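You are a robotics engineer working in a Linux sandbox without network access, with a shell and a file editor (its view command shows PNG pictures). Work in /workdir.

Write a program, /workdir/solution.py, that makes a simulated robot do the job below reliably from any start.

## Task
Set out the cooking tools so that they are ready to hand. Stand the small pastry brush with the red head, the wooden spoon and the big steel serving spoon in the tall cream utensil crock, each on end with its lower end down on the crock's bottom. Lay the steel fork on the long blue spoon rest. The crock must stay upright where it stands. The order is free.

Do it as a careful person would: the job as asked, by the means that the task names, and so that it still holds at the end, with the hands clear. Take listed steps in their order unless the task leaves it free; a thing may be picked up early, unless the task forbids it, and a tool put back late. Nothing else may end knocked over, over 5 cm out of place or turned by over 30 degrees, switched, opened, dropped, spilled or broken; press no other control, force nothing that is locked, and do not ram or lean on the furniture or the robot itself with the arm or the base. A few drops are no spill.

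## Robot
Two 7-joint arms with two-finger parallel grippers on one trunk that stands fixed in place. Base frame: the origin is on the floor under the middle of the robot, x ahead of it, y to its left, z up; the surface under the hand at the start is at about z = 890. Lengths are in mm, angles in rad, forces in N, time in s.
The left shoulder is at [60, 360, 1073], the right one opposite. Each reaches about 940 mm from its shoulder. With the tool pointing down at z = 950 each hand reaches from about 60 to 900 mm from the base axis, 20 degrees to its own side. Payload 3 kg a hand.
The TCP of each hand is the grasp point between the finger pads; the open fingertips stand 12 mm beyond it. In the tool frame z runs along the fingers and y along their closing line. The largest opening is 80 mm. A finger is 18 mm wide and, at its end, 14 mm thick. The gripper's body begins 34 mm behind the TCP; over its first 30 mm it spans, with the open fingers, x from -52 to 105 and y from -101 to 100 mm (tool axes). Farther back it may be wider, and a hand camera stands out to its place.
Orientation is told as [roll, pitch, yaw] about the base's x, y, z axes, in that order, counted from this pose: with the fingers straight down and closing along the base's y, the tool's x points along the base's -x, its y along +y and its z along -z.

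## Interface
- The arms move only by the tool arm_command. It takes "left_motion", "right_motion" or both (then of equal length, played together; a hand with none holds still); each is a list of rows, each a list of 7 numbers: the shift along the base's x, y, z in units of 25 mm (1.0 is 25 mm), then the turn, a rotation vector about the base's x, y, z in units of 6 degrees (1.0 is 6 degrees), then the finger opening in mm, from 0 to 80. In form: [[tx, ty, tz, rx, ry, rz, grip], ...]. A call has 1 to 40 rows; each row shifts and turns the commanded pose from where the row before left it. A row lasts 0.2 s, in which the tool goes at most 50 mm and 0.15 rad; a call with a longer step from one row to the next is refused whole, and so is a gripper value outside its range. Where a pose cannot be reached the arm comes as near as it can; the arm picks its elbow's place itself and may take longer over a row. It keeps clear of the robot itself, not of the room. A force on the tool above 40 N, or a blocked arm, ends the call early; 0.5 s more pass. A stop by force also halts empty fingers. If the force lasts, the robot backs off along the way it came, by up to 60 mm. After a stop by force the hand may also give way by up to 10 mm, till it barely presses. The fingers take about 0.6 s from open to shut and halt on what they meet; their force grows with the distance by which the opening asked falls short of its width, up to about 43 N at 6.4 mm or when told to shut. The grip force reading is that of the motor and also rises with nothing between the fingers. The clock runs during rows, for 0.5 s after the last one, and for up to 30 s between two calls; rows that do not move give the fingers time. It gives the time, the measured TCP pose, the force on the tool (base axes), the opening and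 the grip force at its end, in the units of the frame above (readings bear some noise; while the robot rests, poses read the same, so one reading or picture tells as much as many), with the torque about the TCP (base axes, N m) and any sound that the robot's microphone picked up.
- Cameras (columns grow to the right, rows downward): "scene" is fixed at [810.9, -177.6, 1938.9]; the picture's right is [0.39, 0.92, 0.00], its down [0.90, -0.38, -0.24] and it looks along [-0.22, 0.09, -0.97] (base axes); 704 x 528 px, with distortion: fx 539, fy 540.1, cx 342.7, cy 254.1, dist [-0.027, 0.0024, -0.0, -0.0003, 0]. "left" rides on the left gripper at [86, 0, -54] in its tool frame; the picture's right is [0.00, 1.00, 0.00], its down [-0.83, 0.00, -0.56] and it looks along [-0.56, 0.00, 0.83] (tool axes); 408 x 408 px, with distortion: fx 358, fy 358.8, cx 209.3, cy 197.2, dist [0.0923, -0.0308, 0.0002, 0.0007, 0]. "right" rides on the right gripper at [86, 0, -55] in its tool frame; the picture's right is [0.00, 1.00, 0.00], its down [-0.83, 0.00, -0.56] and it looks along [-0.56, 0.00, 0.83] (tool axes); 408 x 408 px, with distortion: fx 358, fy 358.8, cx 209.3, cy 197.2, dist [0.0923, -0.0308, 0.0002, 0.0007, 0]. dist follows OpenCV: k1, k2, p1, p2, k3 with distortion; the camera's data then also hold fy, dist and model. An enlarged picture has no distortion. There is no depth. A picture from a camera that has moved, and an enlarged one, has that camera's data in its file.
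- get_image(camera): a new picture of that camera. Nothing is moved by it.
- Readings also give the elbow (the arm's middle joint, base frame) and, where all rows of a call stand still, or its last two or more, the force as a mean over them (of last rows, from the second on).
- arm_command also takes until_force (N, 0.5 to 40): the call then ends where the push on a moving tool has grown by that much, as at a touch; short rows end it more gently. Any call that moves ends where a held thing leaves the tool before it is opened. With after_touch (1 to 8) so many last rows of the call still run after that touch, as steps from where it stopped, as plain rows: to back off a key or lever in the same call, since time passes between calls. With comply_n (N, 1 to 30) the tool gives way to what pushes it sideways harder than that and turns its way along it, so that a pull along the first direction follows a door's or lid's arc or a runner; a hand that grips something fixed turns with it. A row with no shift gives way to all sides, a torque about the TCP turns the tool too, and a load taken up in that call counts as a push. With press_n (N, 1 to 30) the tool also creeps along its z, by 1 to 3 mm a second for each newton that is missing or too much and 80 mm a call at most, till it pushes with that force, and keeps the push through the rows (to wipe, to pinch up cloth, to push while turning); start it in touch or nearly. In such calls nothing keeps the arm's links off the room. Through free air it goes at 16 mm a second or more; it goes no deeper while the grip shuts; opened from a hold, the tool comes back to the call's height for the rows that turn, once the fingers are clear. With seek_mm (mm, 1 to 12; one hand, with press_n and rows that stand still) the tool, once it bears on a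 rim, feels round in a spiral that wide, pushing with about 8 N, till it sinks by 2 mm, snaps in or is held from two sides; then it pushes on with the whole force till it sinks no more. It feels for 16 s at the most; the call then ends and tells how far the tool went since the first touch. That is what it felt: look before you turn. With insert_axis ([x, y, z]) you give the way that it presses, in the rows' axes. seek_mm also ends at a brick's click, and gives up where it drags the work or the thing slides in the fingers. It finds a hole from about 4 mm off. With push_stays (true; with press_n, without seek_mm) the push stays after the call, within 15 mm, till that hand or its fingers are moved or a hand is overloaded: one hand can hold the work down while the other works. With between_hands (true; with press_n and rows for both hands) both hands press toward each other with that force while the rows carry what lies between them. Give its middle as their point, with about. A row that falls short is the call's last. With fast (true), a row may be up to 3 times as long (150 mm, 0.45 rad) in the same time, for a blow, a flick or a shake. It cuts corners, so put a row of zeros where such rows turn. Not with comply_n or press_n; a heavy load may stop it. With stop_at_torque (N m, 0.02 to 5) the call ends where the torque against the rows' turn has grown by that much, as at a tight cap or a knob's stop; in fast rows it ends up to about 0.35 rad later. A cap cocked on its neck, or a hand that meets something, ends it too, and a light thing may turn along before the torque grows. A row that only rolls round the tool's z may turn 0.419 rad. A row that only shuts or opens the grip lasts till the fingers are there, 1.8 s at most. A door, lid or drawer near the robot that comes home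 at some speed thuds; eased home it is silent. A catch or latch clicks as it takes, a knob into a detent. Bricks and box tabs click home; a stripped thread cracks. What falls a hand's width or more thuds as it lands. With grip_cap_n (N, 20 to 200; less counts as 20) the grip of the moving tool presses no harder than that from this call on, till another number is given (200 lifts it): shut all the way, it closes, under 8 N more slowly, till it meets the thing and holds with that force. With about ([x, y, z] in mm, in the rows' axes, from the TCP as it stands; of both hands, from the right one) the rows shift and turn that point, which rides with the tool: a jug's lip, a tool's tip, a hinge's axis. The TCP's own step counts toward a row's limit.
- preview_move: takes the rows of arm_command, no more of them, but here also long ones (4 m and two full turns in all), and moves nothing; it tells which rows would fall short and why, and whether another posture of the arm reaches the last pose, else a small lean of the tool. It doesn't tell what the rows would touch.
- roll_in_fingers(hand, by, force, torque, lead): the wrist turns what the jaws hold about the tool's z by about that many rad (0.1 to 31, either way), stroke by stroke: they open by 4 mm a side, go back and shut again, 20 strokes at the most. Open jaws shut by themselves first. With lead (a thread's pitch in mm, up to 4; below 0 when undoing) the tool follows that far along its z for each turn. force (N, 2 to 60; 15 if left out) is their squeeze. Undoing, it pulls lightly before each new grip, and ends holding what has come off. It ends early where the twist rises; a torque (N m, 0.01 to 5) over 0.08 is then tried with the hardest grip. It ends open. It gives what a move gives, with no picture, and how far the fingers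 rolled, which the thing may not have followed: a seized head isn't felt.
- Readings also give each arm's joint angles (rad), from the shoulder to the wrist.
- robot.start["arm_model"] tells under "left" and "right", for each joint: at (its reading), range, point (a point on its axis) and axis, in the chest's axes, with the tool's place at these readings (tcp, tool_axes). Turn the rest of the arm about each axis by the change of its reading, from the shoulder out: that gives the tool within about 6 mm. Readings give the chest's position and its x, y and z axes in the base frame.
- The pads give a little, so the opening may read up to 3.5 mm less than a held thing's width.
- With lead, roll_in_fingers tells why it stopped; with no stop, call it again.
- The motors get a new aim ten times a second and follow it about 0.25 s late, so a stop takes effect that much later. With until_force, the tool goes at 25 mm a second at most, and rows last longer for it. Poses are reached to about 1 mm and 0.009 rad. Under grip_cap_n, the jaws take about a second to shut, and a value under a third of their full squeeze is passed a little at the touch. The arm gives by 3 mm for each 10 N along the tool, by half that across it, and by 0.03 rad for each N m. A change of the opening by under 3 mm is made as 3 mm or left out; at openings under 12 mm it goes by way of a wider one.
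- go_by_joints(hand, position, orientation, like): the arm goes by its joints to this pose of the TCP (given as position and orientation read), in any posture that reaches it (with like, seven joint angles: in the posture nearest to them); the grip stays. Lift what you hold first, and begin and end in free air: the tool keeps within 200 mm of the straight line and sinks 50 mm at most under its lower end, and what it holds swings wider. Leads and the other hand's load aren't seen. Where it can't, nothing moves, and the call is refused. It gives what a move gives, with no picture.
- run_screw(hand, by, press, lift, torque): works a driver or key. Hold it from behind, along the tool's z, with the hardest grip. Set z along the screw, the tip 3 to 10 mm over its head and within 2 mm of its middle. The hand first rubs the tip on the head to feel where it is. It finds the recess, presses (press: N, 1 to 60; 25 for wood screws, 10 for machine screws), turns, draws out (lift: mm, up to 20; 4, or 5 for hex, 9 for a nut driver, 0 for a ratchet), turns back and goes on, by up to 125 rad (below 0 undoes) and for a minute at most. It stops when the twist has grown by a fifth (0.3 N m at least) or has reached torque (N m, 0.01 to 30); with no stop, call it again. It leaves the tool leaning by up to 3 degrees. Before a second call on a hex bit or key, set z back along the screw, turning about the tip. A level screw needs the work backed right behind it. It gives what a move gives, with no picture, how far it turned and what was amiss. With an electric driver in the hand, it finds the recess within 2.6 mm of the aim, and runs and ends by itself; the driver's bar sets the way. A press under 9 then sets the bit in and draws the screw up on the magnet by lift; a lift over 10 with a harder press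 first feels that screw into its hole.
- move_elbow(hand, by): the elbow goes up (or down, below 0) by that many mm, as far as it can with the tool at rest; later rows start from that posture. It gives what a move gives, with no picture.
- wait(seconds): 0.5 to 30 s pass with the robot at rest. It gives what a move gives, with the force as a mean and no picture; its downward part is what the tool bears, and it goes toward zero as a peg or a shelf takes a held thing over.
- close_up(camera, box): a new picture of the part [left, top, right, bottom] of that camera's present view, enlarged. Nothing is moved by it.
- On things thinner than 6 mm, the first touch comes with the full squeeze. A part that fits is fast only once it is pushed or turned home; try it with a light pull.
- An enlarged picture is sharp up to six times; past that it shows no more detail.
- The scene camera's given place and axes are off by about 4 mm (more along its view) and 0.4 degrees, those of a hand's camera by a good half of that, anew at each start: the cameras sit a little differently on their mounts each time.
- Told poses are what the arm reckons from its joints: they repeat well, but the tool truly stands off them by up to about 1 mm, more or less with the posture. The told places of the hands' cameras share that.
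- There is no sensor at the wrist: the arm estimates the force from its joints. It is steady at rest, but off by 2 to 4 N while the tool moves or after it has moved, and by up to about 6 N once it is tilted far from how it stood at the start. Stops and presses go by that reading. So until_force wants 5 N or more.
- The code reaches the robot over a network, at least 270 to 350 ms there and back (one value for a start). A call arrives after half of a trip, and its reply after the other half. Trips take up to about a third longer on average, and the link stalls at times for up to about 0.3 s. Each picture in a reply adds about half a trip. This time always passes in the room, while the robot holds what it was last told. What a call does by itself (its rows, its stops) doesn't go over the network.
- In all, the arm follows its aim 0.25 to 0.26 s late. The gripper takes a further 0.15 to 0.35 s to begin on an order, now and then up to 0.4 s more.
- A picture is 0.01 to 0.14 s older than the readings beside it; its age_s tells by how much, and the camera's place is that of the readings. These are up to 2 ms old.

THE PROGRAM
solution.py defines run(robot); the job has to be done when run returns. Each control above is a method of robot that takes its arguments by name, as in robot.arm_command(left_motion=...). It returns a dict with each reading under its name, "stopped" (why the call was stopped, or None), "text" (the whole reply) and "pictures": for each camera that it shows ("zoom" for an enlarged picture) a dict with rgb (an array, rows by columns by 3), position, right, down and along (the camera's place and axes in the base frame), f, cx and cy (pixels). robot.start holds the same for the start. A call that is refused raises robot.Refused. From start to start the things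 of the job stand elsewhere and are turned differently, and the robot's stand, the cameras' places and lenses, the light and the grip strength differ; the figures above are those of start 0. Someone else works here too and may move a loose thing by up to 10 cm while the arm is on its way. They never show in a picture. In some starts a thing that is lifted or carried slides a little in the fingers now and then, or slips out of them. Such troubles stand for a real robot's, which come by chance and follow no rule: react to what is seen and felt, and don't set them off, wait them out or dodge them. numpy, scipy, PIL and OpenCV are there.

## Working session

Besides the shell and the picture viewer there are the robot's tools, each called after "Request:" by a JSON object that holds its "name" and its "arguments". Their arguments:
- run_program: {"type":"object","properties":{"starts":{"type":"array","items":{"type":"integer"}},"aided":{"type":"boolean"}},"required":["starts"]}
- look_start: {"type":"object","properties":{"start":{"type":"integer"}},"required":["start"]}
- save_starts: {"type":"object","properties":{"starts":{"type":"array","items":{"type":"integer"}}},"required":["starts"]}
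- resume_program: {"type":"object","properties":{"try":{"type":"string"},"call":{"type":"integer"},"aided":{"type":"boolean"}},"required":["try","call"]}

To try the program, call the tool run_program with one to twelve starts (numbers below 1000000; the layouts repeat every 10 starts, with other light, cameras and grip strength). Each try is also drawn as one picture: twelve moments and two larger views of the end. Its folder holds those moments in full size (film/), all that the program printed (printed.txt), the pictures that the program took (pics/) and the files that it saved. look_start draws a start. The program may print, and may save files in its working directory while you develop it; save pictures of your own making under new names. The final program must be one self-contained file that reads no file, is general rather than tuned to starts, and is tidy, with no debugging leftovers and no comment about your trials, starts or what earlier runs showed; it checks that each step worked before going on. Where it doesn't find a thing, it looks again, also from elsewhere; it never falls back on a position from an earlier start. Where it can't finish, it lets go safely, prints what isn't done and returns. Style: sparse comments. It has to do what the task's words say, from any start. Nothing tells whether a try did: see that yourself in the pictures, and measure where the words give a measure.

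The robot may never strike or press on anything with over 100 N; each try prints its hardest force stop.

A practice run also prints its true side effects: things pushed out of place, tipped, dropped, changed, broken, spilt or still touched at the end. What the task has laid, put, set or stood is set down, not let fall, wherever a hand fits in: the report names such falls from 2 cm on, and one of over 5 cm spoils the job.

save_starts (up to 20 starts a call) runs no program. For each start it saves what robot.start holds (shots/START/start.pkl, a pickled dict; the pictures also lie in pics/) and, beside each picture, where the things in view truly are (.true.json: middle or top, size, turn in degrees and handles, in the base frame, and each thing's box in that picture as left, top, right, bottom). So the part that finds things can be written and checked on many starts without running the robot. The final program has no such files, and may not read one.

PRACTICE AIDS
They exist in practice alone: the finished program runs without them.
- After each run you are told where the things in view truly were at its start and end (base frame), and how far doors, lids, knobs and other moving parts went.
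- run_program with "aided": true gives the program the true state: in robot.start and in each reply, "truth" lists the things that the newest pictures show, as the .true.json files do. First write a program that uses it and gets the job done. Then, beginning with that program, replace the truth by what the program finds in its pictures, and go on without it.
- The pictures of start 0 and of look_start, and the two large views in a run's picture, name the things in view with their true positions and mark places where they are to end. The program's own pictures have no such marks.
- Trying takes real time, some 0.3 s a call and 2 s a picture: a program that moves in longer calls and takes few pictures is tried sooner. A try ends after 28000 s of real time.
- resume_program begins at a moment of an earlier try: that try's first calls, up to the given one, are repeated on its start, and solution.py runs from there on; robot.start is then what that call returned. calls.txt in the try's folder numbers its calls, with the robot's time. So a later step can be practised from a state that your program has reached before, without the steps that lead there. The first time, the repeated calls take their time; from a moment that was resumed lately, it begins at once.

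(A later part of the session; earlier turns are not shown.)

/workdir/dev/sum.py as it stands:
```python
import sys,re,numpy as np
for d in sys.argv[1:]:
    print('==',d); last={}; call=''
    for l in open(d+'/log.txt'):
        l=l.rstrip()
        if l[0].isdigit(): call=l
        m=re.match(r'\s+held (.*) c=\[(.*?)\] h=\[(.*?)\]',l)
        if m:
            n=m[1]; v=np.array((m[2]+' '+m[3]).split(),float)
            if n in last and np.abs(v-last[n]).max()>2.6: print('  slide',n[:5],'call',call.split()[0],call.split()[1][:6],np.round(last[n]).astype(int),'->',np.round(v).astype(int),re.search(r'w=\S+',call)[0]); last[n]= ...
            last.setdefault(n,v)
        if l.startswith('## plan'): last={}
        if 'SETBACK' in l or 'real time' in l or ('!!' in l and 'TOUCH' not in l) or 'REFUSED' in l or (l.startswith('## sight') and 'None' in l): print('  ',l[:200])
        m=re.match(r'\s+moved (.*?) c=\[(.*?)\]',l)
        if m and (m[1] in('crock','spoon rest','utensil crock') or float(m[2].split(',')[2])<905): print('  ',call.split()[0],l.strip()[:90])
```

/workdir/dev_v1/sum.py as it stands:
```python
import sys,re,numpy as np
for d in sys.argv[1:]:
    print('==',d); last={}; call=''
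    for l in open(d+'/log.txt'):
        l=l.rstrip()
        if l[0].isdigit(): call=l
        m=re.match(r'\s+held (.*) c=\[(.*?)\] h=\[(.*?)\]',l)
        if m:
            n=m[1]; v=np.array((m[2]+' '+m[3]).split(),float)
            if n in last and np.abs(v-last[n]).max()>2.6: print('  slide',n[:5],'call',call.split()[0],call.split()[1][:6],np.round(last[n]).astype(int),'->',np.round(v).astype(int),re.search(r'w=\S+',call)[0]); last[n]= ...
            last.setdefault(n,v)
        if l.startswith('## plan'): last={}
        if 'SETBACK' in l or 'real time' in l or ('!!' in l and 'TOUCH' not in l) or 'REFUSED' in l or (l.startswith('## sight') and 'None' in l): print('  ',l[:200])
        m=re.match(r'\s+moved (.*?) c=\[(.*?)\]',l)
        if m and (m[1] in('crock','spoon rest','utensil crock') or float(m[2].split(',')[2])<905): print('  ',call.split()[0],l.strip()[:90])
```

Request:
{"name": "run_program", "arguments": {"starts": [0,1,2,3,4,5,6,7,8,9], "aided": true}}

```text
start 0: the program ran to its end; ended at 351 s after 201 calls; force stops 0; side effects: none; picture: runs/008_start0/film.png
truly, at the start (base frame, mm): pastry brush middle [568.0, 36.0, 896.0], turned -179.0 degrees; crock top [770.0, 40.0, 900.0], turned -90.0 degrees; wooden spoon middle [624.0, -176.0, 898.0], turned 93.0 degrees; serving spoon middle [499.0, 346.0, 901.0], turned 90.0 degrees; fork middle [465.0, -124.0, 901.0], turned -140.0 degrees; spoon rest middle [821.0, -148.0, 904.0], turned -123.0 degrees; courgette slice middle [775.0, 275.0, 902.0], turned -90.0 degrees; courgette slice middle [776.0, 344.0, 906.0], turned -90.0 degrees; courgette slice middle [782.0, 263.0, 906.0], turned -90.0 degrees; courgette slice middle [772.0, 358.0, 905.0], turned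 -90.0 degrees; courgette slice middle [768.0, 371.0, 905.0], turned -90.0 degrees; courgette slice middle [789.0, 250.0, 906.0], turned -90.0 degrees; courgette slice middle [765.0, 385.0, 902.0], turned -90.0 degrees; courgette slice middle [795.0, 237.0, 906.0], turned -90.0 degrees; plastic board middle [800.0, 290.0, 895.0], turned -88.0 degrees; courgette slice middle [841.0, 307.0, 906.0], turned -89.0 degrees
truly, at the end (base frame, mm): pastry brush middle [779.0, 40.0, 990.0], turned 1.0 degrees; crock top [770.0, 40.0, 900.0], turned -90.0 degrees; wooden spoon middle [796.0, 67.0, 1023.0], turned -1.0 degrees; serving spoon middle [790.0, 12.0, 1014.0], turned -10.0 degrees; fork middle [816.0, -149.0, 911.0], turned -122.0 degrees; spoon rest middle [821.0, -148.0, 904.0], turned -123.0 degrees
truly, parts that move: kitchen scale tare button slides from 0 (shut) to 2 (open) mm: -0 at the start, -0 to -0 on the way, -0 at the end
fork - it has been moved
serving spoon - the serving spoon is not where it was
serving spoon - the serving spoon is not where it was
serving spoon - the serving spoon is not where it was
Not done: serving spoon

start 1: the program ran to its end; ended at 240 s after 125 calls; force stops 0; side effects: none; picture: runs/008_start1/film.png
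truly, at the start (base frame, mm): pastry brush middle [420.0, 253.0, 896.0], turned 102.0 degrees; wooden spoon middle [487.0, 25.0, 898.0], turned -179.0 degrees; serving spoon middle [576.0, 225.0, 901.0], turned -82.0 degrees; fork middle [474.0, -183.0, 901.0], turned -135.0 degrees; spoon rest middle [677.0, -114.0, 904.0], turned -142.0 degrees; courgette slice middle [775.0, 275.0, 902.0], turned -90.0 degrees; courgette slice middle [776.0, 344.0, 906.0], turned -90.0 degrees; courgette slice middle [782.0, 262.0, 906.0], turned -90.0 degrees; courgette slice middle [772.0, 357.0, 905.0], turned -90.0 degrees; courgette slice middle [769.0, 371.0, 905.0], turned -90.0 degrees; courgette slice middle [789.0, 250.0, 906.0], turned -90.0 degrees; courgette slice middle [765.0, 385.0, 902.0], turned -90.0 degrees; courgette slice middle [795.0, 237.0, 906.0], turned -90.0 degrees; plastic board middle [800.0, 290.0, 895.0], turned -88.0 degrees; courgette slice middle [841.0, 307.0, 906.0], turned -89.0 degrees; courgette slice middle [842.0, 321.0, 906.0], turned -90.0 degrees
truly, at the end (base frame, mm): pastry brush middle [892.0, -14.0, 990.0], turned -17.0 degrees; wooden spoon middle [917.0, 7.0, 1022.0], turned -17.0 degrees; serving spoon middle [894.0, -44.0, 1015.0], turned -27.0 degrees; fork middle [673.0, -114.0, 911.0], turned -142.0 degrees; spoon rest middle [677.0, -114.0, 904.0], turned -142.0 degrees
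truly, parts that move: kitchen scale tare button slides from 0 (shut) to 2 (open) mm: -0 at the start, -0 to -0 on the way, -0 at the end; crockery cupboard door turns from 0 (shut) to 100 (open) degrees: 0 at the start, 0 to 0 on the way, 0 at the end

start 2: the program ran to its end; ended at 254 s after 130 calls; force stops 0; side effects: none; picture: runs/008_start2/film.png
truly, at the start (base frame, mm): pastry brush middle [572.0, 224.0, 896.0], turned -97.0 degrees; wooden spoon middle [550.0, -50.0, 898.0], turned 0.0 degrees; serving spoon middle [436.0, 125.0, 901.0], turned 89.0 degrees; fork middle [429.0, -209.0, 901.0], turned -120.0 degrees; spoon rest middle [664.0, -200.0, 904.0], turned -88.0 degrees; courgette slice middle [775.0, 275.0, 902.0], turned -90.0 degrees; courgette slice middle [782.0, 262.0, 906.0], turned -90.0 degrees; courgette slice middle [789.0, 250.0, 906.0], turned -90.0 degrees; courgette slice middle [776.0, 344.0, 906.0], turned -90.0 degrees; courgette slice middle [772.0, 357.0, 905.0], turned -90.0 degrees; courgette slice middle [795.0, 237.0, 906.0], turned -90.0 degrees; courgette slice middle [769.0, 371.0, 905.0], turned -90.0 degrees; courgette slice middle [765.0, 385.0, 902.0], turned -90.0 degrees; plastic board middle [800.0, 290.0, 895.0], turned -88.0 degrees; courgette slice middle [841.0, 307.0, 906.0], turned -89.0 degrees; courgette slice middle [842.0, 321.0, 906.0], turned -90.0 degrees
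truly, at the end (base frame, mm): pastry brush middle [885.0, -12.0, 989.0], turned -11.0 degrees; wooden spoon middle [910.0, 11.0, 1023.0], turned -14.0 degrees; serving spoon middle [892.0, -33.0, 1021.0], turned 1.0 degrees; fork middle [661.0, -203.0, 911.0], turned -87.0 degrees; spoon rest middle [664.0, -200.0, 904.0], turned -88.0 degrees
truly, parts that move: kitchen scale tare button slides from 0 (shut) to 2 (open) mm: -0 at the start, -0 to -0 on the way, -0 at the end; top drawer unit drawer slides from 0 (shut) to 475 (open) mm: 0 at the start, 0 to 0 on the way, 0 at the end; crockery cupboard door turns from 0 (shut) to 100 (open) degrees: 0 at the start, 0 to 0 on the way, 0 at the end

start 3: the program ran to its end; ended at 305 s after 148 calls; force stops 0; side effects: none; picture: runs/008_start3/film.png
truly, at the start (base frame, mm): pastry brush middle [572.0, 33.0, 896.0], turned -7.0 degrees; crock top [807.0, 45.0, 900.0], turned -81.0 degrees; wooden spoon middle [550.0, -50.0, 898.0], turned 0.0 degrees; serving spoon middle [521.0, 291.0, 901.0], turned 46.0 degrees; fork middle [604.0, -224.0, 901.0], turned 161.0 degrees; spoon rest middle [777.0, -146.0, 904.0], turned -81.0 degrees; courgette slice middle [782.0, 262.0, 906.0], turned -90.0 degrees; courgette slice middle [775.0, 275.0, 902.0], turned -90.0 degrees; courgette slice middle [789.0, 250.0, 906.0], turned -90.0 degrees; courgette slice middle [795.0, 237.0, 906.0], turned -90.0 degrees; courgette slice middle [776.0, 344.0, 906.0], turned -90.0 degrees; courgette slice middle [772.0, 357.0, 905.0], turned -90.0 degrees; courgette slice middle [769.0, 371.0, 905.0], turned -90.0 degrees; plastic board middle [800.0, 290.0, 895.0], turned -88.0 degrees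; courgette slice middle [765.0, 385.0, 902.0], turned -90.0 degrees; utensil crock middle [807.0, 45.0, 970.0], turned -81.0 degrees
truly, at the end (base frame, mm): pastry brush middle [825.0, 43.0, 993.0], turned -179.0 degrees; wooden spoon middle [834.0, 65.0, 1021.0], turned -2.0 degrees; serving spoon middle [829.0, 24.0, 1011.0], turned -12.0 degrees; fork middle [772.0, -148.0, 911.0], turned -84.0 degrees; spoon rest middle [777.0, -146.0, 904.0], turned -81.0 degrees
truly, parts that move: kitchen scale tare button slides from 0 (shut) to 2 (open) mm: -0 at the start, -0 to -0 on the way, -0 at the end
wooden spoon - it has swung in the fingers

start 4: the program ran to its end; ended at 290 s after 150 calls; force stops 0; side effects: none; picture: runs/008_start4/film.png
truly, at the start (base frame, mm): pastry brush middle [414.0, 158.0, 896.0], turned -139.0 degrees; wooden spoon middle [567.0, -42.0, 898.0], turned 178.0 degrees; serving spoon middle [384.0, 393.0, 901.0], turned 109.0 degrees; fork middle [510.0, -184.0, 901.0], turned 177.0 degrees; spoon rest middle [758.0, -165.0, 904.0], turned -159.0 degrees; courgette slice middle [725.0, 325.0, 902.0], turned -90.0 degrees; courgette slice middle [732.0, 312.0, 906.0], turned -90.0 degrees; courgette slice middle [739.0, 300.0, 906.0], turned -90.0 degrees; courgette slice middle [726.0, 394.0, 906.0], turned -90.0 degrees; courgette slice middle [746.0, 287.0, 906.0], turned -90.0 degrees; courgette slice middle [722.0, 407.0, 905.0], turned -90.0 degrees; courgette slice middle [719.0, 421.0, 905.0], turned -90.0 degrees; courgette slice middle [715.0, 435.0, 902.0], turned -90.0 degrees; plastic board middle [750.0, 340.0, 895.0], turned -88.0 degrees; courgette slice middle [791.0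, 357.0, 906.0], turned -89.0 degrees; courgette slice middle [792.0, 371.0, 906.0], turned -90.0 degrees
truly, at the end (base frame, mm): pastry brush middle [819.0, 16.0, 991.0], turned 2.0 degrees; wooden spoon middle [836.0, 45.0, 1023.0], turned -3.0 degrees; serving spoon middle [828.0, -13.0, 1014.0], turned -12.0 degrees; fork middle [757.0, -163.0, 911.0], turned -160.0 degrees; spoon rest middle [758.0, -165.0, 904.0], turned -159.0 degrees; courgette slice middle [672.0, 671.0, 932.0], turned 167.0 degrees
truly, parts that move: kitchen scale tare button slides from 0 (shut) to 2 (open) mm: -0 at the start, -0 to -0 on the way, -0 at the end; top drawer unit drawer slides from 0 (shut) to 475 (open) mm: 0 at the start, 0 to 0 on the way, 0 at the end; second drawer unit drawer slides from 0 (shut) to 475 (open) mm: 0 at the start, 0 to 0 on the way, 0 at the end
serving spoon - it slipped out of the fingers

start 5: the program ran to its end; ended at 281 s after 139 calls; force stops 0; side effects: none; picture: runs/008_start5/film.png
truly, at the start (base frame, mm): pastry brush middle [477.0, 249.0, 896.0], turned -164.0 degrees; crock top [770.0, 90.0, 900.0], turned -90.0 degrees; wooden spoon middle [550.0, 0.0, 898.0], turned 0.0 degrees; serving spoon middle [546.0, 437.0, 901.0], turned 122.0 degrees; fork middle [435.0, -134.0, 901.0], turned -115.0 degrees; spoon rest middle [850.0, -71.0, 904.0], turned -4.0 degrees; utensil crock middle [770.0, 90.0, 970.0], turned -90.0 degrees; courgette slice middle [775.0, 325.0, 902.0], turned -90.0 degrees; courgette slice middle [776.0, 394.0, 906.0], turned -90.0 degrees; courgette slice middle [772.0, 407.0, 905.0], turned -90.0 degrees; courgette slice middle [782.0, 312.0, 906.0], turned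 -90.0 degrees; courgette slice middle [769.0, 421.0, 905.0], turned -90.0 degrees; courgette slice middle [765.0, 435.0, 902.0], turned -90.0 degrees; courgette slice middle [789.0, 300.0, 906.0], turned -90.0 degrees; courgette slice middle [796.0, 287.0, 906.0], turned -90.0 degrees; plastic board middle [800.0, 340.0, 895.0], turned -88.0 degrees
truly, at the end (base frame, mm): pastry brush middle [778.0, 88.0, 989.0], turned 13.0 degrees; wooden spoon middle [792.0, 119.0, 1022.0], turned 10.0 degrees; serving spoon middle [797.0, 63.0, 1016.0], turned 7.0 degrees; fork middle [849.0, -72.0, 911.0], turned -2.0 degrees; spoon rest middle [850.0, -71.0, 904.0], turned -4.0 degrees
truly, parts that move: kitchen scale tare button slides from 0 (shut) to 2 (open) mm: -0 at the start, -0 to -0 on the way, -0 at the end
fork - it has been moved

start 6: the program ran to its end; ended at 276 s after 136 calls; force stops 0; side effects: none; picture: runs/008_start6/film.png
truly, at the start (base frame, mm): pastry brush middle [501.0, 78.0, 896.0], turned 18.0 degrees; crock top [720.0, -10.0, 900.0], turned -90.0 degrees; wooden spoon middle [500.0, -100.0, 898.0], turned 0.0 degrees; serving spoon middle [493.0, 248.0, 901.0], turned -25.0 degrees; fork middle [524.0, -259.0, 901.0], turned 164.0 degrees; spoon rest middle [800.0, -170.0, 904.0], turned -159.0 degrees; courgette slice middle [726.0, 294.0, 906.0], turned -90.0 degrees; courgette slice middle [722.0, 307.0, 905.0], turned -90.0 degrees; courgette slice middle [725.0, 225.0, 902.0], turned -90.0 degrees; courgette slice middle [732.0, 212.0, 906.0], turned -90.0 degrees; courgette slice middle [719.0, 321.0, 905.0], turned -90.0 degrees; courgette slice middle [739.0, 200.0, 906.0], turned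 -90.0 degrees; courgette slice middle [715.0, 335.0, 902.0], turned -90.0 degrees; courgette slice middle [745.0, 187.0, 906.0], turned -90.0 degrees; plastic board middle [750.0, 240.0, 895.0], turned -88.0 degrees; courgette slice middle [791.0, 257.0, 906.0], turned -89.0 degrees
truly, at the end (base frame, mm): pastry brush middle [747.0, -9.0, 997.0], turned 180.0 degrees; wooden spoon middle [746.0, 12.0, 1022.0], turned 0.0 degrees; serving spoon middle [743.0, -30.0, 1009.0], turned -19.0 degrees; fork middle [801.0, -168.0, 911.0], turned -160.0 degrees; spoon rest middle [800.0, -170.0, 904.0], turned -159.0 degrees
truly, parts that move: kitchen scale tare button slides from 0 (shut) to 2 (open) mm: -0 at the start, -0 to -0 on the way, -0 at the end
serving spoon - it slipped out of the fingers

start 7: the program ran to its end; ended at 266 s after 143 calls; force stops 0; side effects: none; picture: runs/008_start7/film.png
truly, at the start (base frame, mm): pastry brush middle [383.0, 73.0, 896.0], turned 108.0 degrees; crock top [837.0, -53.0, 900.0], turned 179.0 degrees; wooden spoon middle [569.0, -82.0, 898.0], turned 90.0 degrees; serving spoon middle [390.0, 355.0, 901.0], turned 69.0 degrees; fork middle [426.0, -194.0, 901.0], turned 25.0 degrees; spoon rest middle [769.0, -203.0, 904.0], turned -173.0 degrees; courgette slice middle [726.0, 344.0, 906.0], turned -90.0 degrees; courgette slice middle [722.0, 357.0, 905.0], turned -90.0 degrees; courgette slice middle [719.0, 371.0, 905.0], turned -90.0 degrees; courgette slice middle [725.0, 275.0, 902.0], turned -90.0 degrees; courgette slice middle [715.0, 385.0, 902.0], turned -90.0 degrees; courgette slice middle [732.0, 262.0, 906.0], turned -90.0 degrees; courgette slice middle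 [739.0, 250.0, 906.0], turned -90.0 degrees; courgette slice middle [745.0, 237.0, 906.0], turned -90.0 degrees; plastic board middle [750.0, 290.0, 895.0], turned -88.0 degrees; courgette slice middle [791.0, 307.0, 906.0], turned -89.0 degrees
truly, at the end (base frame, mm): pastry brush middle [843.0, -54.0, 989.0], turned -3.0 degrees; wooden spoon middle [864.0, -30.0, 1021.0], turned -2.0 degrees; serving spoon middle [856.0, -85.0, 1015.0], turned -12.0 degrees; fork middle [769.0, -202.0, 911.0], turned -175.0 degrees; spoon rest middle [769.0, -203.0, 904.0], turned -173.0 degrees
truly, parts that move: kitchen scale tare button slides from 0 (shut) to 2 (open) mm: -0 at the start, -0 to -0 on the way, -0 at the end
fork - it has been moved

start 8: the program ran to its end; ended at 246 s after 130 calls; force stops 0; side effects: none; picture: runs/008_start8/film.png
truly, at the start (base frame, mm): pastry brush middle [501.0, 84.0, 896.0], turned -103.0 degrees; crock top [825.0, -43.0, 900.0], turned 123.0 degrees; wooden spoon middle [550.0, -100.0, 898.0], turned 0.0 degrees; serving spoon middle [501.0, 282.0, 901.0], turned 16.0 degrees; fork middle [501.0, -274.0, 901.0], turned 20.0 degrees; spoon rest middle [813.0, -244.0, 904.0], turned 87.0 degrees; courgette slice middle [775.0, 225.0, 902.0], turned -90.0 degrees; courgette slice middle [782.0, 213.0, 906.0], turned -90.0 degrees; courgette slice middle [776.0, 294.0, 906.0], turned -90.0 degrees; courgette slice middle [772.0, 308.0, 905.0], turned -90.0 degrees; courgette slice middle [789.0, 200.0, 906.0], turned -90.0 degrees; courgette slice middle [768.0, 321.0, 905.0], turned -90.0 degrees; courgette slice middle [765.0, 335.0, 902.0], turned -90.0 degrees; courgette slice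 middle [795.0, 187.0, 906.0], turned -90.0 degrees; plastic board middle [800.0, 240.0, 895.0], turned -88.0 degrees; courgette slice middle [841.0, 257.0, 906.0], turned -89.0 degrees
truly, at the end (base frame, mm): pastry brush middle [840.0, -46.0, 993.0], turned -13.0 degrees; wooden spoon middle [849.0, -28.0, 1019.0], turned 11.0 degrees; serving spoon middle [839.0, -78.0, 1017.0], turned -15.0 degrees; fork middle [804.0, -240.0, 911.0], turned 86.0 degrees; spoon rest middle [808.0, -244.0, 904.0], turned 88.0 degrees; whisk middle [520.0, 900.0, 917.0], turned 0.0 degrees
truly, parts that move: kitchen scale tare button slides from 0 (shut) to 2 (open) mm: -0 at the start, -0 to -0 on the way, -0 at the end

start 9: the program ran to its end; ended at 304 s after 157 calls; force stops 0; side effects: none; picture: runs/008_start9/film.png
truly, at the start (base frame, mm): pastry brush middle [633.0, 155.0, 896.0], turned -77.0 degrees; crock top [790.0, 95.0, 900.0], turned -14.0 degrees; wooden spoon middle [610.0, -106.0, 898.0], turned -5.0 degrees; serving spoon middle [480.0, 219.0, 901.0], turned -121.0 degrees; fork middle [544.0, -185.0, 901.0], turned 172.0 degrees; spoon rest middle [877.0, -58.0, 904.0], turned -5.0 degrees; courgette slice middle [782.0, 312.0, 906.0], turned -90.0 degrees; courgette slice middle [789.0, 300.0, 906.0], turned -90.0 degrees; utensil crock middle [790.0, 95.0, 970.0], turned -14.0 degrees; courgette slice middle [775.0, 325.0, 902.0], turned -90.0 degrees; courgette slice middle [796.0, 287.0, 906.0], turned -90.0 degrees; courgette slice middle [776.0, 394.0, 906.0], turned -90.0 degrees; plastic board middle [800.0, 340.0, 895.0], turned -88.0 degrees; courgette slice middle [772.0, 407.0, 905.0], turned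 -90.0 degrees; courgette slice middle [769.0, 421.0, 905.0], turned -90.0 degrees; courgette slice middle [765.0, 435.0, 902.0], turned -90.0 degrees
truly, at the end (base frame, mm): pastry brush middle [813.0, 119.0, 998.0], turned 179.0 degrees; wooden spoon middle [802.0, 128.0, 1023.0], turned 27.0 degrees; serving spoon middle [819.0, 85.0, 1009.0], turned 1.0 degrees; fork middle [875.0, -60.0, 911.0], turned -3.0 degrees; spoon rest middle [877.0, -58.0, 904.0], turned -5.0 degrees
truly, parts that move: kitchen scale tare button slides from 0 (shut) to 2 (open) mm: -0 at the start, -0 to -0 on the way, -0 at the end
pastry brush - it slipped out of the fingers
```

```bash
cd /workdir; python3 dev/sum.py runs/008_start* | cut -c1-170
```

```text
== runs/008_start0
   28 moved fork c=[512.0, -203.0, 901.0] yaw=-137.0 tilt=0 z=[890.0, 912.0] h=[[532.0, -184.0, 
   ## SETBACK fork it has been moved
   56 moved spoon rest c=[823.0, -149.0, 904.0] yaw=-123.0 tilt=9 z=[884.0, 925.0] h=None
   57 moved spoon rest c=[821.0, -148.0, 904.0] yaw=-123.0 tilt=0 z=[890.0, 918.0] h=None
   ## sight serving spoon None
   ## sight serving spoon None
   ## SETBACK serving spoon the serving spoon is not where it was
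   ## sight serving spoon None
   ## sight serving spoon None
   ## SETBACK serving spoon the serving spoon is not where it was
   ## sight serving spoon None
   ## sight serving spoon None
   ## SETBACK serving spoon the serving spoon is not where it was
   ## real time 529.07 cpu 50.07
== runs/008_start1
   39 moved spoon rest c=[678.0, -116.0, 905.0] yaw=-142.0 tilt=8 z=[883.0, 927.0] h=None
   40 moved spoon rest c=[677.0, -114.0, 904.0] yaw=-142.0 tilt=0 z=[890.0, 918.0] h=None
  slide woode call 80 go_by_ [40 -1 22 91  0 43] -> [40 -1 27 91  0 49] w=9.8
  slide servi call 104 go_by_ [31  1 23 65  0 37] -> [29  0 20 64 -1 31] w=8.6
   ## real time 345.51 cpu 23.84
== runs/008_start2
   37 moved spoon rest c=[666.0, -200.0, 904.0] yaw=-88.0 tilt=9 z=[884.0, 925.0] h=None
   80 go_by_joints REFUSED it found no way there; nothing moved
  slide servi call 107 go_by_ [32  0 24 68  0 38] -> [30  0 24 66  0 34] w=8.4
   ## real time 362.35 cpu 24.59
== runs/008_start3
   32 moved spoon rest c=[779.0, -146.0, 904.0] yaw=-81.0 tilt=9 z=[884.0, 925.0] h=None
   33 moved spoon rest c=[777.0, -146.0, 904.0] yaw=-81.0 tilt=0 z=[890.0, 918.0] h=None
   52 go_by_joints REFUSED it found no way there; nothing moved
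   ## SETBACK wooden spoon it has swung in the fingers
  slide servi call 136 arm_co [30 -1 31 62 -2 50] -> [32 -1 28 66 -1 45] w=9.2
   ## real time 441.04 cpu 28.54
== runs/008_start4
   37 moved spoon rest c=[759.0, -167.0, 904.0] yaw=-159.0 tilt=9 z=[884.0, 925.0] h=None
   38 moved spoon rest c=[758.0, -165.0, 904.0] yaw=-159.0 tilt=0 z=[890.0, 918.0] h=None
   54 go_by_joints REFUSED it found no way there; nothing moved
  slide pastr call 55 arm_co [ 67   1  51 100   1  71] -> [63  0 58 94  0 81] w=35.2
  slide pastr call 59 arm_co [63  0 58 94  0 81] -> [64  0 60 95  0 84] w=35.2
  slide woode call 83 go_by_ [34  0 29 80  0 58] -> [34  0 32 80  1 62] w=9.8
   104 arm_command l t=212.1 p=[372.2, 429.9, 954.1] w=0.0 F=[-1.4, 1.1, -0.3] !! stopped in row 4 (left hand): the held thing left the tool; the commanded pose is now th
   ## SETBACK serving spoon it slipped out of the fingers
  slide servi call 129 go_by_ [33  1 24 68  1 38] -> [33  1 23 69  1 35] w=9.2
  slide servi call 131 arm_co [33  1 23 69  1 35] -> [33  1 21 69  2 30] w=8.4
   ## real time 428.23 cpu 31.50
== runs/008_start5
   24 moved fork c=[478.0, -109.0, 901.0] yaw=-115.0 tilt=0 z=[890.0, 912.0] h=[[490.0, -84.0, 8
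   ## SETBACK fork it has been moved
   68 go_by_joints REFUSED it found no way there; nothing moved
  slide servi call 121 go_by_ [29  0 30 61  0 49] -> [27  0 26 61  1 42] w=8.3
   ## real time 416.15 cpu 29.24
== runs/008_start6
   33 moved spoon rest c=[801.0, -172.0, 904.0] yaw=-159.0 tilt=7 z=[885.0, 923.0] h=None
   34 moved spoon rest c=[800.0, -170.0, 904.0] yaw=-159.0 tilt=0 z=[890.0, 918.0] h=None
  slide pastr call 53 go_by_ [65  1 50 31  0 31] -> [59  1 54 26  0 32] w=16.4
   101 arm_command l t=209.9 p=[531.5, 232.2, 996.8] w=0.0 F=[1.5, 0.1, -0.5] !! stopped in row 7 (left hand): the held thing left the tool; the commanded pose is now the
   101 moved serving spoon c=[493.0, 246.0, 901.0] yaw=-24.0 tilt=17 z=[882.0, 921.0] h=[[458.0, 
   ## SETBACK serving spoon it slipped out of the fingers
   ## real time 391.74 cpu 30.77
== runs/008_start7
   25 moved fork c=[472.0, -170.0, 901.0] yaw=26.0 tilt=0 z=[890.0, 912.0] h=[[447.0, -182.0, 89
   ## SETBACK fork it has been moved
   54 moved spoon rest c=[769.0, -205.0, 904.0] yaw=-173.0 tilt=9 z=[884.0, 925.0] h=None
   95 go_by_joints REFUSED it found no way there; nothing moved
   ## real time 401.93 cpu 29.73
== runs/008_start8
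   37 moved spoon rest c=[811.0, -244.0, 904.0] yaw=88.0 tilt=9 z=[884.0, 925.0] h=None
   38 moved spoon rest c=[808.0, -244.0, 904.0] yaw=88.0 tilt=18 z=[878.0, 931.0] h=None
   56 go_by_joints REFUSED it found no way there; nothing moved
   ## real time 353.87 cpu 23.25
== runs/008_start9
   57 go_by_joints l t=107.5 p=[658.2, 219.7, 1059.5] w=0.0 F=[0.8, -1.6, 1.4] dq=0.78 !! stopped (left hand): the held thing left the tool; the commanded pose is now the
   57 moved pastry brush c=[643.0, 193.0, 896.0] yaw=-95.0 tilt=0 z=[890.0, 901.0] h=[[646.0, 23
   ## SETBACK pastry brush it slipped out of the fingers
  slide pastr call 79 go_by_ [71  0 53 38  0 35] -> [68 -1 57 35 -1 37] w=16.5
  slide pastr call 83 arm_co [68 -1 57 35 -1 37] -> [65  0 60 33  0 38] w=16.5
   ## real time 439.86 cpu 28.56
```

```bash
cd /workdir && grep -n '^##' runs/008_start0/log.txt | cut -c1-150
```

```text
12:## survey crock ([765.4  34.  890. ] 0.00 0.80)
13:## survey spoon rest ([ 817.8 -155.2  890. ] -123.00 0.96)
14:## survey pastry brush ([564.   28.6 890. ] -178.50 0.89)
15:## survey wooden spoon ([ 619.9 -183.4  890. ] 93.20 0.92)
16:## survey serving spoon ([494.6 337.  890. ] 90.45 0.84)
17:## survey fork ([ 459.6 -131.9  890. ] -139.80 0.78)
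20:## camera shift left 0.45
24:## camera shift right 0.20
29:## sight crock ([5. 4. 0.] 0.00 0.77 True)
34:## sight spoon rest ([-3.27  1.99  0.  ] -121.30 0.77 False)
37:## sight fork ([1.4 7.2 0. ] -140.15 0.73 False)
38:## plan fork right 103 196 0 0.20 0.46 spoon rest
43:## near fork [8.  2.7 0. ] 0.00 0.05 0.09
45:## SETBACK fork it has been moved
57:## survey crock ([770.4  38.  890. ] 0.00 0.80)
58:## survey spoon rest ([ 822.6 -151.5  890. ] -123.00 0.96)
59:## survey pastry brush ([569.   32.6 890. ] -178.50 0.90)
60:## survey wooden spoon ([ 625.  -179.5  890. ] 93.00 0.92)
61:## survey serving spoon ([499.6 341.  890. ] 90.45 0.84)
62:## survey fork ([ 512.  -206.7  890. ] -136.30 0.76)
65:## sight fork ([1.1 7.8 0. ] -136.80 0.66 False)
66:## plan fork right 103 196 -12 0.86 0.01 spoon rest
70:## near fork [-6.   0.4  0. ] 0.10 0.64 0.55
75:## width 6.20 4.60
77:## pic
85:## near spoon rest [-8.  2.  0.] 1.00 0.65 0
91:## laid 0.94
99:## sight spoon rest ([-0.09 -0.68  0.  ] -123.00 0.72 False)
100:## sight fork ([-3.3  3.1 11. ] -122.25 0.61 False)
105:## sight pastry brush ([-3.6   5.01  0.  ] -178.20 0.85 False)
106:## plan pastry brush left 186 0 30 0.04 0.57 crock
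110:## near pastry brush [0. 1. 0.] 0.00 0.83 0.57
115:## width 35.00 36.04
117:## pic
121:## crock ([0. 0. 0.] 0.77)
129:## put [1. 0. 0.] 0 22 0.57 pivot 4.00
134:## stood 5.34
136:## crock None
145:## sight crock ([0.4 0.  0. ] 0.00 0.66 True)
146:## standing pastry brush 0.79 [780.8  37.5 991.7]
151:## sight wooden spoon ([-3.1  5.   0. ] 93.00 0.89 False)
152:## plan wooden spoon right 183 0 30 0.02 1.03 crock
156:## near wooden spoon [ 1.  -0.6  0. ] 0.00 0.94 0.78
161:## width 9.30 11.00
163:## pic
167:## crock ([-0.3  0.   0. ] 0.69)
175:## put [1. 0. 0.] 24 16 1.03 pivot 2.00
180:## stood 2.83
182:## crock None
192:## sight crock ([-1.4  3.6  0. ] 0.00 0.58 True)
193:## standing pastry brush 0.68 [782.6  38.7 992.7]
194:## standing wooden spoon 0.74 [ 795.7   73.1 1019.5]
199:## sight serving spoon ([1.4 7.  0. ] 90.85 0.72 False)
200:## plan serving spoon left 172 0 30 0.01 2.35 crock
204:## near serving spoon [2.61 1.61 0.  ] 0.95 0.72 0.66
209:## width 9.00 7.62
211:## pic
215:## crock ([ 1.3 -3.6  0. ] 0.66)
223:## put [1. 0. 0.] -24 10 2.35 pivot 10.00
228:## stood 2.01
230:## crock None
241:## sight crock ([ 1.4 -3.6  0. ] 0.00 0.61 True)
242:## standing pastry brush 0.75 [775.3  39.5 989. ]
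243:## standing wooden spoon 0.65 [ 801.3   58.4 1018.7]
244:## standing serving spoon 0.48 [ 784.7   19.9 1020.9]
256:## survey crock ([770.6  38.  890. ] 0.00 0.58)
257:## survey spoon rest ([ 822.2 -152.   890. ] -123.10 0.94)
258:## survey pastry brush None
259:## survey wooden spoon None
260:## survey serving spoon ([ 907.2 -472.8  890. ] 1.45 0.56)
261:## survey fork ([ 818.4 -150.6  901. ] -122.25 0.87)
264:## sight serving spoon None
267:## sight serving spoon None
268:## SETBACK serving spoon the serving spoon is not where it was
279:## survey crock ([770.6  38.  890. ] 0.00 0.59)
280:## survey spoon rest ([ 822.6 -151.5  890. ] -123.10 0.94)
281:## survey pastry brush None
282:## survey wooden spoon None
283:## survey serving spoon ([ 907.2 -472.8  890. ] 1.45 0.56)
284:## survey fork ([ 818.4 -149.9  901. ] -122.05 0.87)
287:## sight serving spoon None
290:## sight serving spoon None
291:## SETBACK serving spoon the serving spoon is not where it was
302:## survey crock ([770.6  38.  890. ] 0.00 0.59)
303:## survey spoon rest ([ 822.6 -151.5  890. ] -123.20 0.94)
304:## survey pastry brush None
305:## survey wooden spoon None
306:## survey serving spoon ([ 907.2 -472.8  890. ] 1.45 0.56)
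307:## survey fork ([ 818.4 -150.6  901. ] -122.25 0.87)
310:## sight serving spoon None
313:## sight serving spoon None
314:## SETBACK serving spoon the serving spoon is not where it was
325:## survey crock ([770.6  38.  890. ] 0.00 0.59)
326:## survey spoon rest ([ 822.2 -152.   890. ] -123.30 0.94)
327:## survey pastry brush None
328:## survey wooden spoon None
329:## survey serving spoon ([ 907.2 -472.8  890. ] 1.45 0.56)
330:## survey fork ([ 818.4 -149.9  901. ] -122.05 0.87)
340:## survey crock ([770.6  38.  890. ] 0.00 0.59)
341:## survey spoon rest ([ 822.6 -151.5  890. ] -123.20 0.94)
342:## survey pastry brush None
343:## survey wooden spoon None
344:## survey serving spoon ([ 907.2 -472.8  890. ] 1.45 0.56)
345:## survey fork ([ 817.9 -150.8  901. ] -122.25 0.87)
346:## real time 529.07 cpu 50.07
```

```bash
cd /workdir && for s in 0 1 3 8 5 9; do echo == $s; awk '/near spoon rest/{f=1} f{print} /sight fork/{if(f)exit}' runs/008_start$s/log.txt | cut -c1-175 | head -12; done
```

```text
== 0
## near spoon rest [-8.  2.  0.] 1.00 0.65 0
55 arm_command r t=98.7 p=[816.3, -154.8, 934.7] w=6.2 F=[-1.5, 1.0, -1.7]
      held fork c=[-1.97  0.02  5.38] h=[-27.5   0.1  14.2] foot=915.0
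56 arm_command r t=101.2 p=[816.7, -154.8, 920.6] w=6.2 F=[1.2, 1.7, 2.2]
      held fork c=[-2.31 -0.49  5.36] h=[-27.6  -0.4  15.1] foot=901.0
      moved spoon rest c=[823.0, -149.0, 904.0] yaw=-123.0 tilt=9 z=[884.0, 925.0] h=None
## laid 0.94
57 arm_command r t=103.1 p=[816.6, -154.8, 920.4] w=14.3 F=[0.7, 0.5, 0.3]
      moved fork c=[816.0, -149.0, 911.0] yaw=-122.0 tilt=9 z=[896.0, 926.0] h=[[831.0, -126.0, 907.0]]
      moved spoon rest c=[821.0, -148.0, 904.0] yaw=-123.0 tilt=0 z=[890.0, 918.0] h=None
58 arm_command r t=105.1 p=[816.0, -154.5, 990.1] w=14.3 F=[-0.4, 1.1, -0.6]
59 arm_command r t=107.2 p=[816.0, -154.4, 990.0] w=80.0 F=[-0.4, 1.1, -0.3]
== 1
## near spoon rest [-3.4  -0.93  0.  ] -0.35 0.97 0
38 arm_command l t=65.3 p=[668.2, -123.1, 934.7] w=6.2 F=[-0.2, 1.2, -0.9]
      held fork c=[ 5.6 -0.4  7.8] h=[30.9 -0.8 17.2] foot=909.0
39 arm_command l t=67.8 p=[668.6, -122.8, 920.9] w=6.2 F=[0.5, -0.4, 1.4]
      held fork c=[ 5.1 -0.4  7.8] h=[30.9 -0.1 18.2] foot=900.0
      moved spoon rest c=[678.0, -116.0, 905.0] yaw=-142.0 tilt=8 z=[883.0, 927.0] h=None
## laid 1.33
40 arm_command l t=69.6 p=[668.4, -122.7, 920.5] w=14.3 F=[0.4, 0.5, -0.3]
      moved fork c=[673.0, -114.0, 911.0] yaw=-142.0 tilt=9 z=[896.0, 926.0] h=[[695.0, -98.0, 907.0]]
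      moved spoon rest c=[677.0, -114.0, 904.0] yaw=-142.0 tilt=0 z=[890.0, 918.0] h=None
41 arm_command l t=71.6 p=[668.1, -122.1, 989.9] w=14.2 F=[0.1, 0.2, -1.6]
42 arm_command l t=73.8 p=[668.1, -122.3, 989.6] w=79.6 F=[0.2, 0.3, -1.6]
== 3
## near spoon rest [5.97 5.1  0.  ] 0.70 0.72 0
31 arm_command r t=63.4 p=[773.7, -155.4, 934.7] w=6.3 F=[-0.1, 0.2, -0.8]
      held fork c=[-7.1 -0.5  6.1] h=[-34.4   0.    9.6] foot=913.0
32 arm_command r t=65.9 p=[773.6, -155.2, 920.7] w=6.3 F=[-0.8, 1.0, 0.6]
      held fork c=[-7.1  0.4  5.1] h=[-34.2  -0.1   9.5] foot=900.0
      moved spoon rest c=[779.0, -146.0, 904.0] yaw=-81.0 tilt=9 z=[884.0, 925.0] h=None
## laid 0.85
33 arm_command r t=67.8 p=[773.6, -155.2, 920.7] w=14.2 F=[-0.9, 0.8, 0.0]
      moved fork c=[772.0, -148.0, 911.0] yaw=-84.0 tilt=9 z=[896.0, 925.0] h=[[770.0, -121.0, 907.0]]
      moved spoon rest c=[777.0, -146.0, 904.0] yaw=-81.0 tilt=0 z=[890.0, 918.0] h=None
34 arm_command r t=69.8 p=[773.2, -154.8, 989.5] w=14.2 F=[0.1, -0.2, -1.6]
35 arm_command r t=72.1 p=[773.2, -154.8, 989.4] w=79.9 F=[0.0, -0.3, -1.6]
== 8
## near spoon rest [-0.98 -3.44  0.  ] 2.25 0.91 0
36 arm_command r t=61.2 p=[808.8, -235.0, 934.9] w=6.5 F=[0.2, 1.4, -0.4]
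      held fork c=[3.79 0.51 5.1 ] h=[30.7  0.5  8.5] foot=914.0
37 arm_command r t=63.6 p=[808.6, -235.0, 920.8] w=6.5 F=[0.4, 0.8, 0.2]
      held fork c=[3.79 0.31 4.99] h=[30.7  0.3  8.3] foot=901.0
      moved spoon rest c=[811.0, -244.0, 904.0] yaw=88.0 tilt=9 z=[884.0, 925.0] h=None
## laid 0.95
38 arm_command r t=65.4 p=[808.5, -235.0, 920.8] w=14.4 F=[0.0, 0.9, -0.1]
      moved fork c=[804.0, -240.0, 911.0] yaw=86.0 tilt=9 z=[896.0, 927.0] h=[[803.0, -267.0, 907.0]]
      moved spoon rest c=[808.0, -244.0, 904.0] yaw=88.0 tilt=18 z=[878.0, 931.0] h=None
39 arm_command r t=68.2 p=[809.1, -234.6, 989.6] w=14.4 F=[0.2, 0.3, -0.8]
40 arm_command r t=70.1 p=[809.2, -234.5, 989.5] w=80.0 F=[0.1, 0.0, -0.8]
== 5
## near spoon rest [-1.61  3.88  0.  ] -1.95 0.92 0
49 arm_command r t=95.4 p=[855.1, -74.0, 934.5] w=6.5 F=[0.8, -1.2, 1.4]
      held fork c=[-5.98  0.03  3.4 ] h=[-32.9  -0.3  -0.2] foot=909.0
50 arm_command r t=97.9 p=[855.5, -73.9, 921.7] w=6.5 F=[0.1, -1.4, 3.0]
      held fork c=[-5.44  0.14  3.69] h=[-33.3  -0.2  -0.2] foot=897.0
## laid 2.06
51 arm_command r t=99.6 p=[855.5, -74.1, 920.3] w=14.4 F=[0.2, -1.7, 1.7]
      moved fork c=[849.0, -72.0, 911.0] yaw=-2.0 tilt=9 z=[896.0, 927.0] h=[[822.0, -71.0, 907.0]]
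52 arm_command r t=101.7 p=[855.2, -74.6, 988.3] w=14.4 F=[0.0, -1.4, 0.9]
53 arm_command r t=104.0 p=[855.3, -74.6, 989.6] w=79.9 F=[-0.4, -1.4, 0.9]
54 go_by_joints r t=106.1 p=[838.9, -129.6, 1101.7] w=79.9 F=[-0.8, -0.7, 0.2] dq=0.03
55 get_image right
== 9
## near spoon rest [4. 3. 0.] 0.20 0.96 0
37 arm_command r t=69.3 p=[878.0, -61.0, 934.8] w=5.9 F=[-0.1, -0.1, -0.3]
      held fork c=[-5.3  -0.12  1.82] h=[-30.7  -0.3  -7.7] foot=914.0
38 arm_command r t=71.7 p=[877.7, -61.0, 920.1] w=5.9 F=[-0.2, -0.4, -0.2]
      held fork c=[-4.74 -0.26  1.33] h=[-30.6  -0.3  -7.3] foot=899.0
## laid -0.00
39 arm_command r t=73.5 p=[877.8, -60.9, 920.4] w=14.0 F=[-0.2, -0.4, 0.3]
      moved fork c=[875.0, -60.0, 911.0] yaw=-3.0 tilt=9 z=[896.0, 926.0] h=[[848.0, -58.0, 907.0]]
40 arm_command r t=75.5 p=[877.6, -60.9, 989.8] w=14.0 F=[1.1, 0.9, 0.6]
41 arm_command r t=77.6 p=[877.6, -60.8, 990.1] w=79.9 F=[1.1, 0.8, 0.9]
42 go_by_joints r t=78.9 p=[865.5, -95.9, 1106.1] w=79.9 F=[0.4, 0.1, -0.7] dq=0.03
43 get_image right
```

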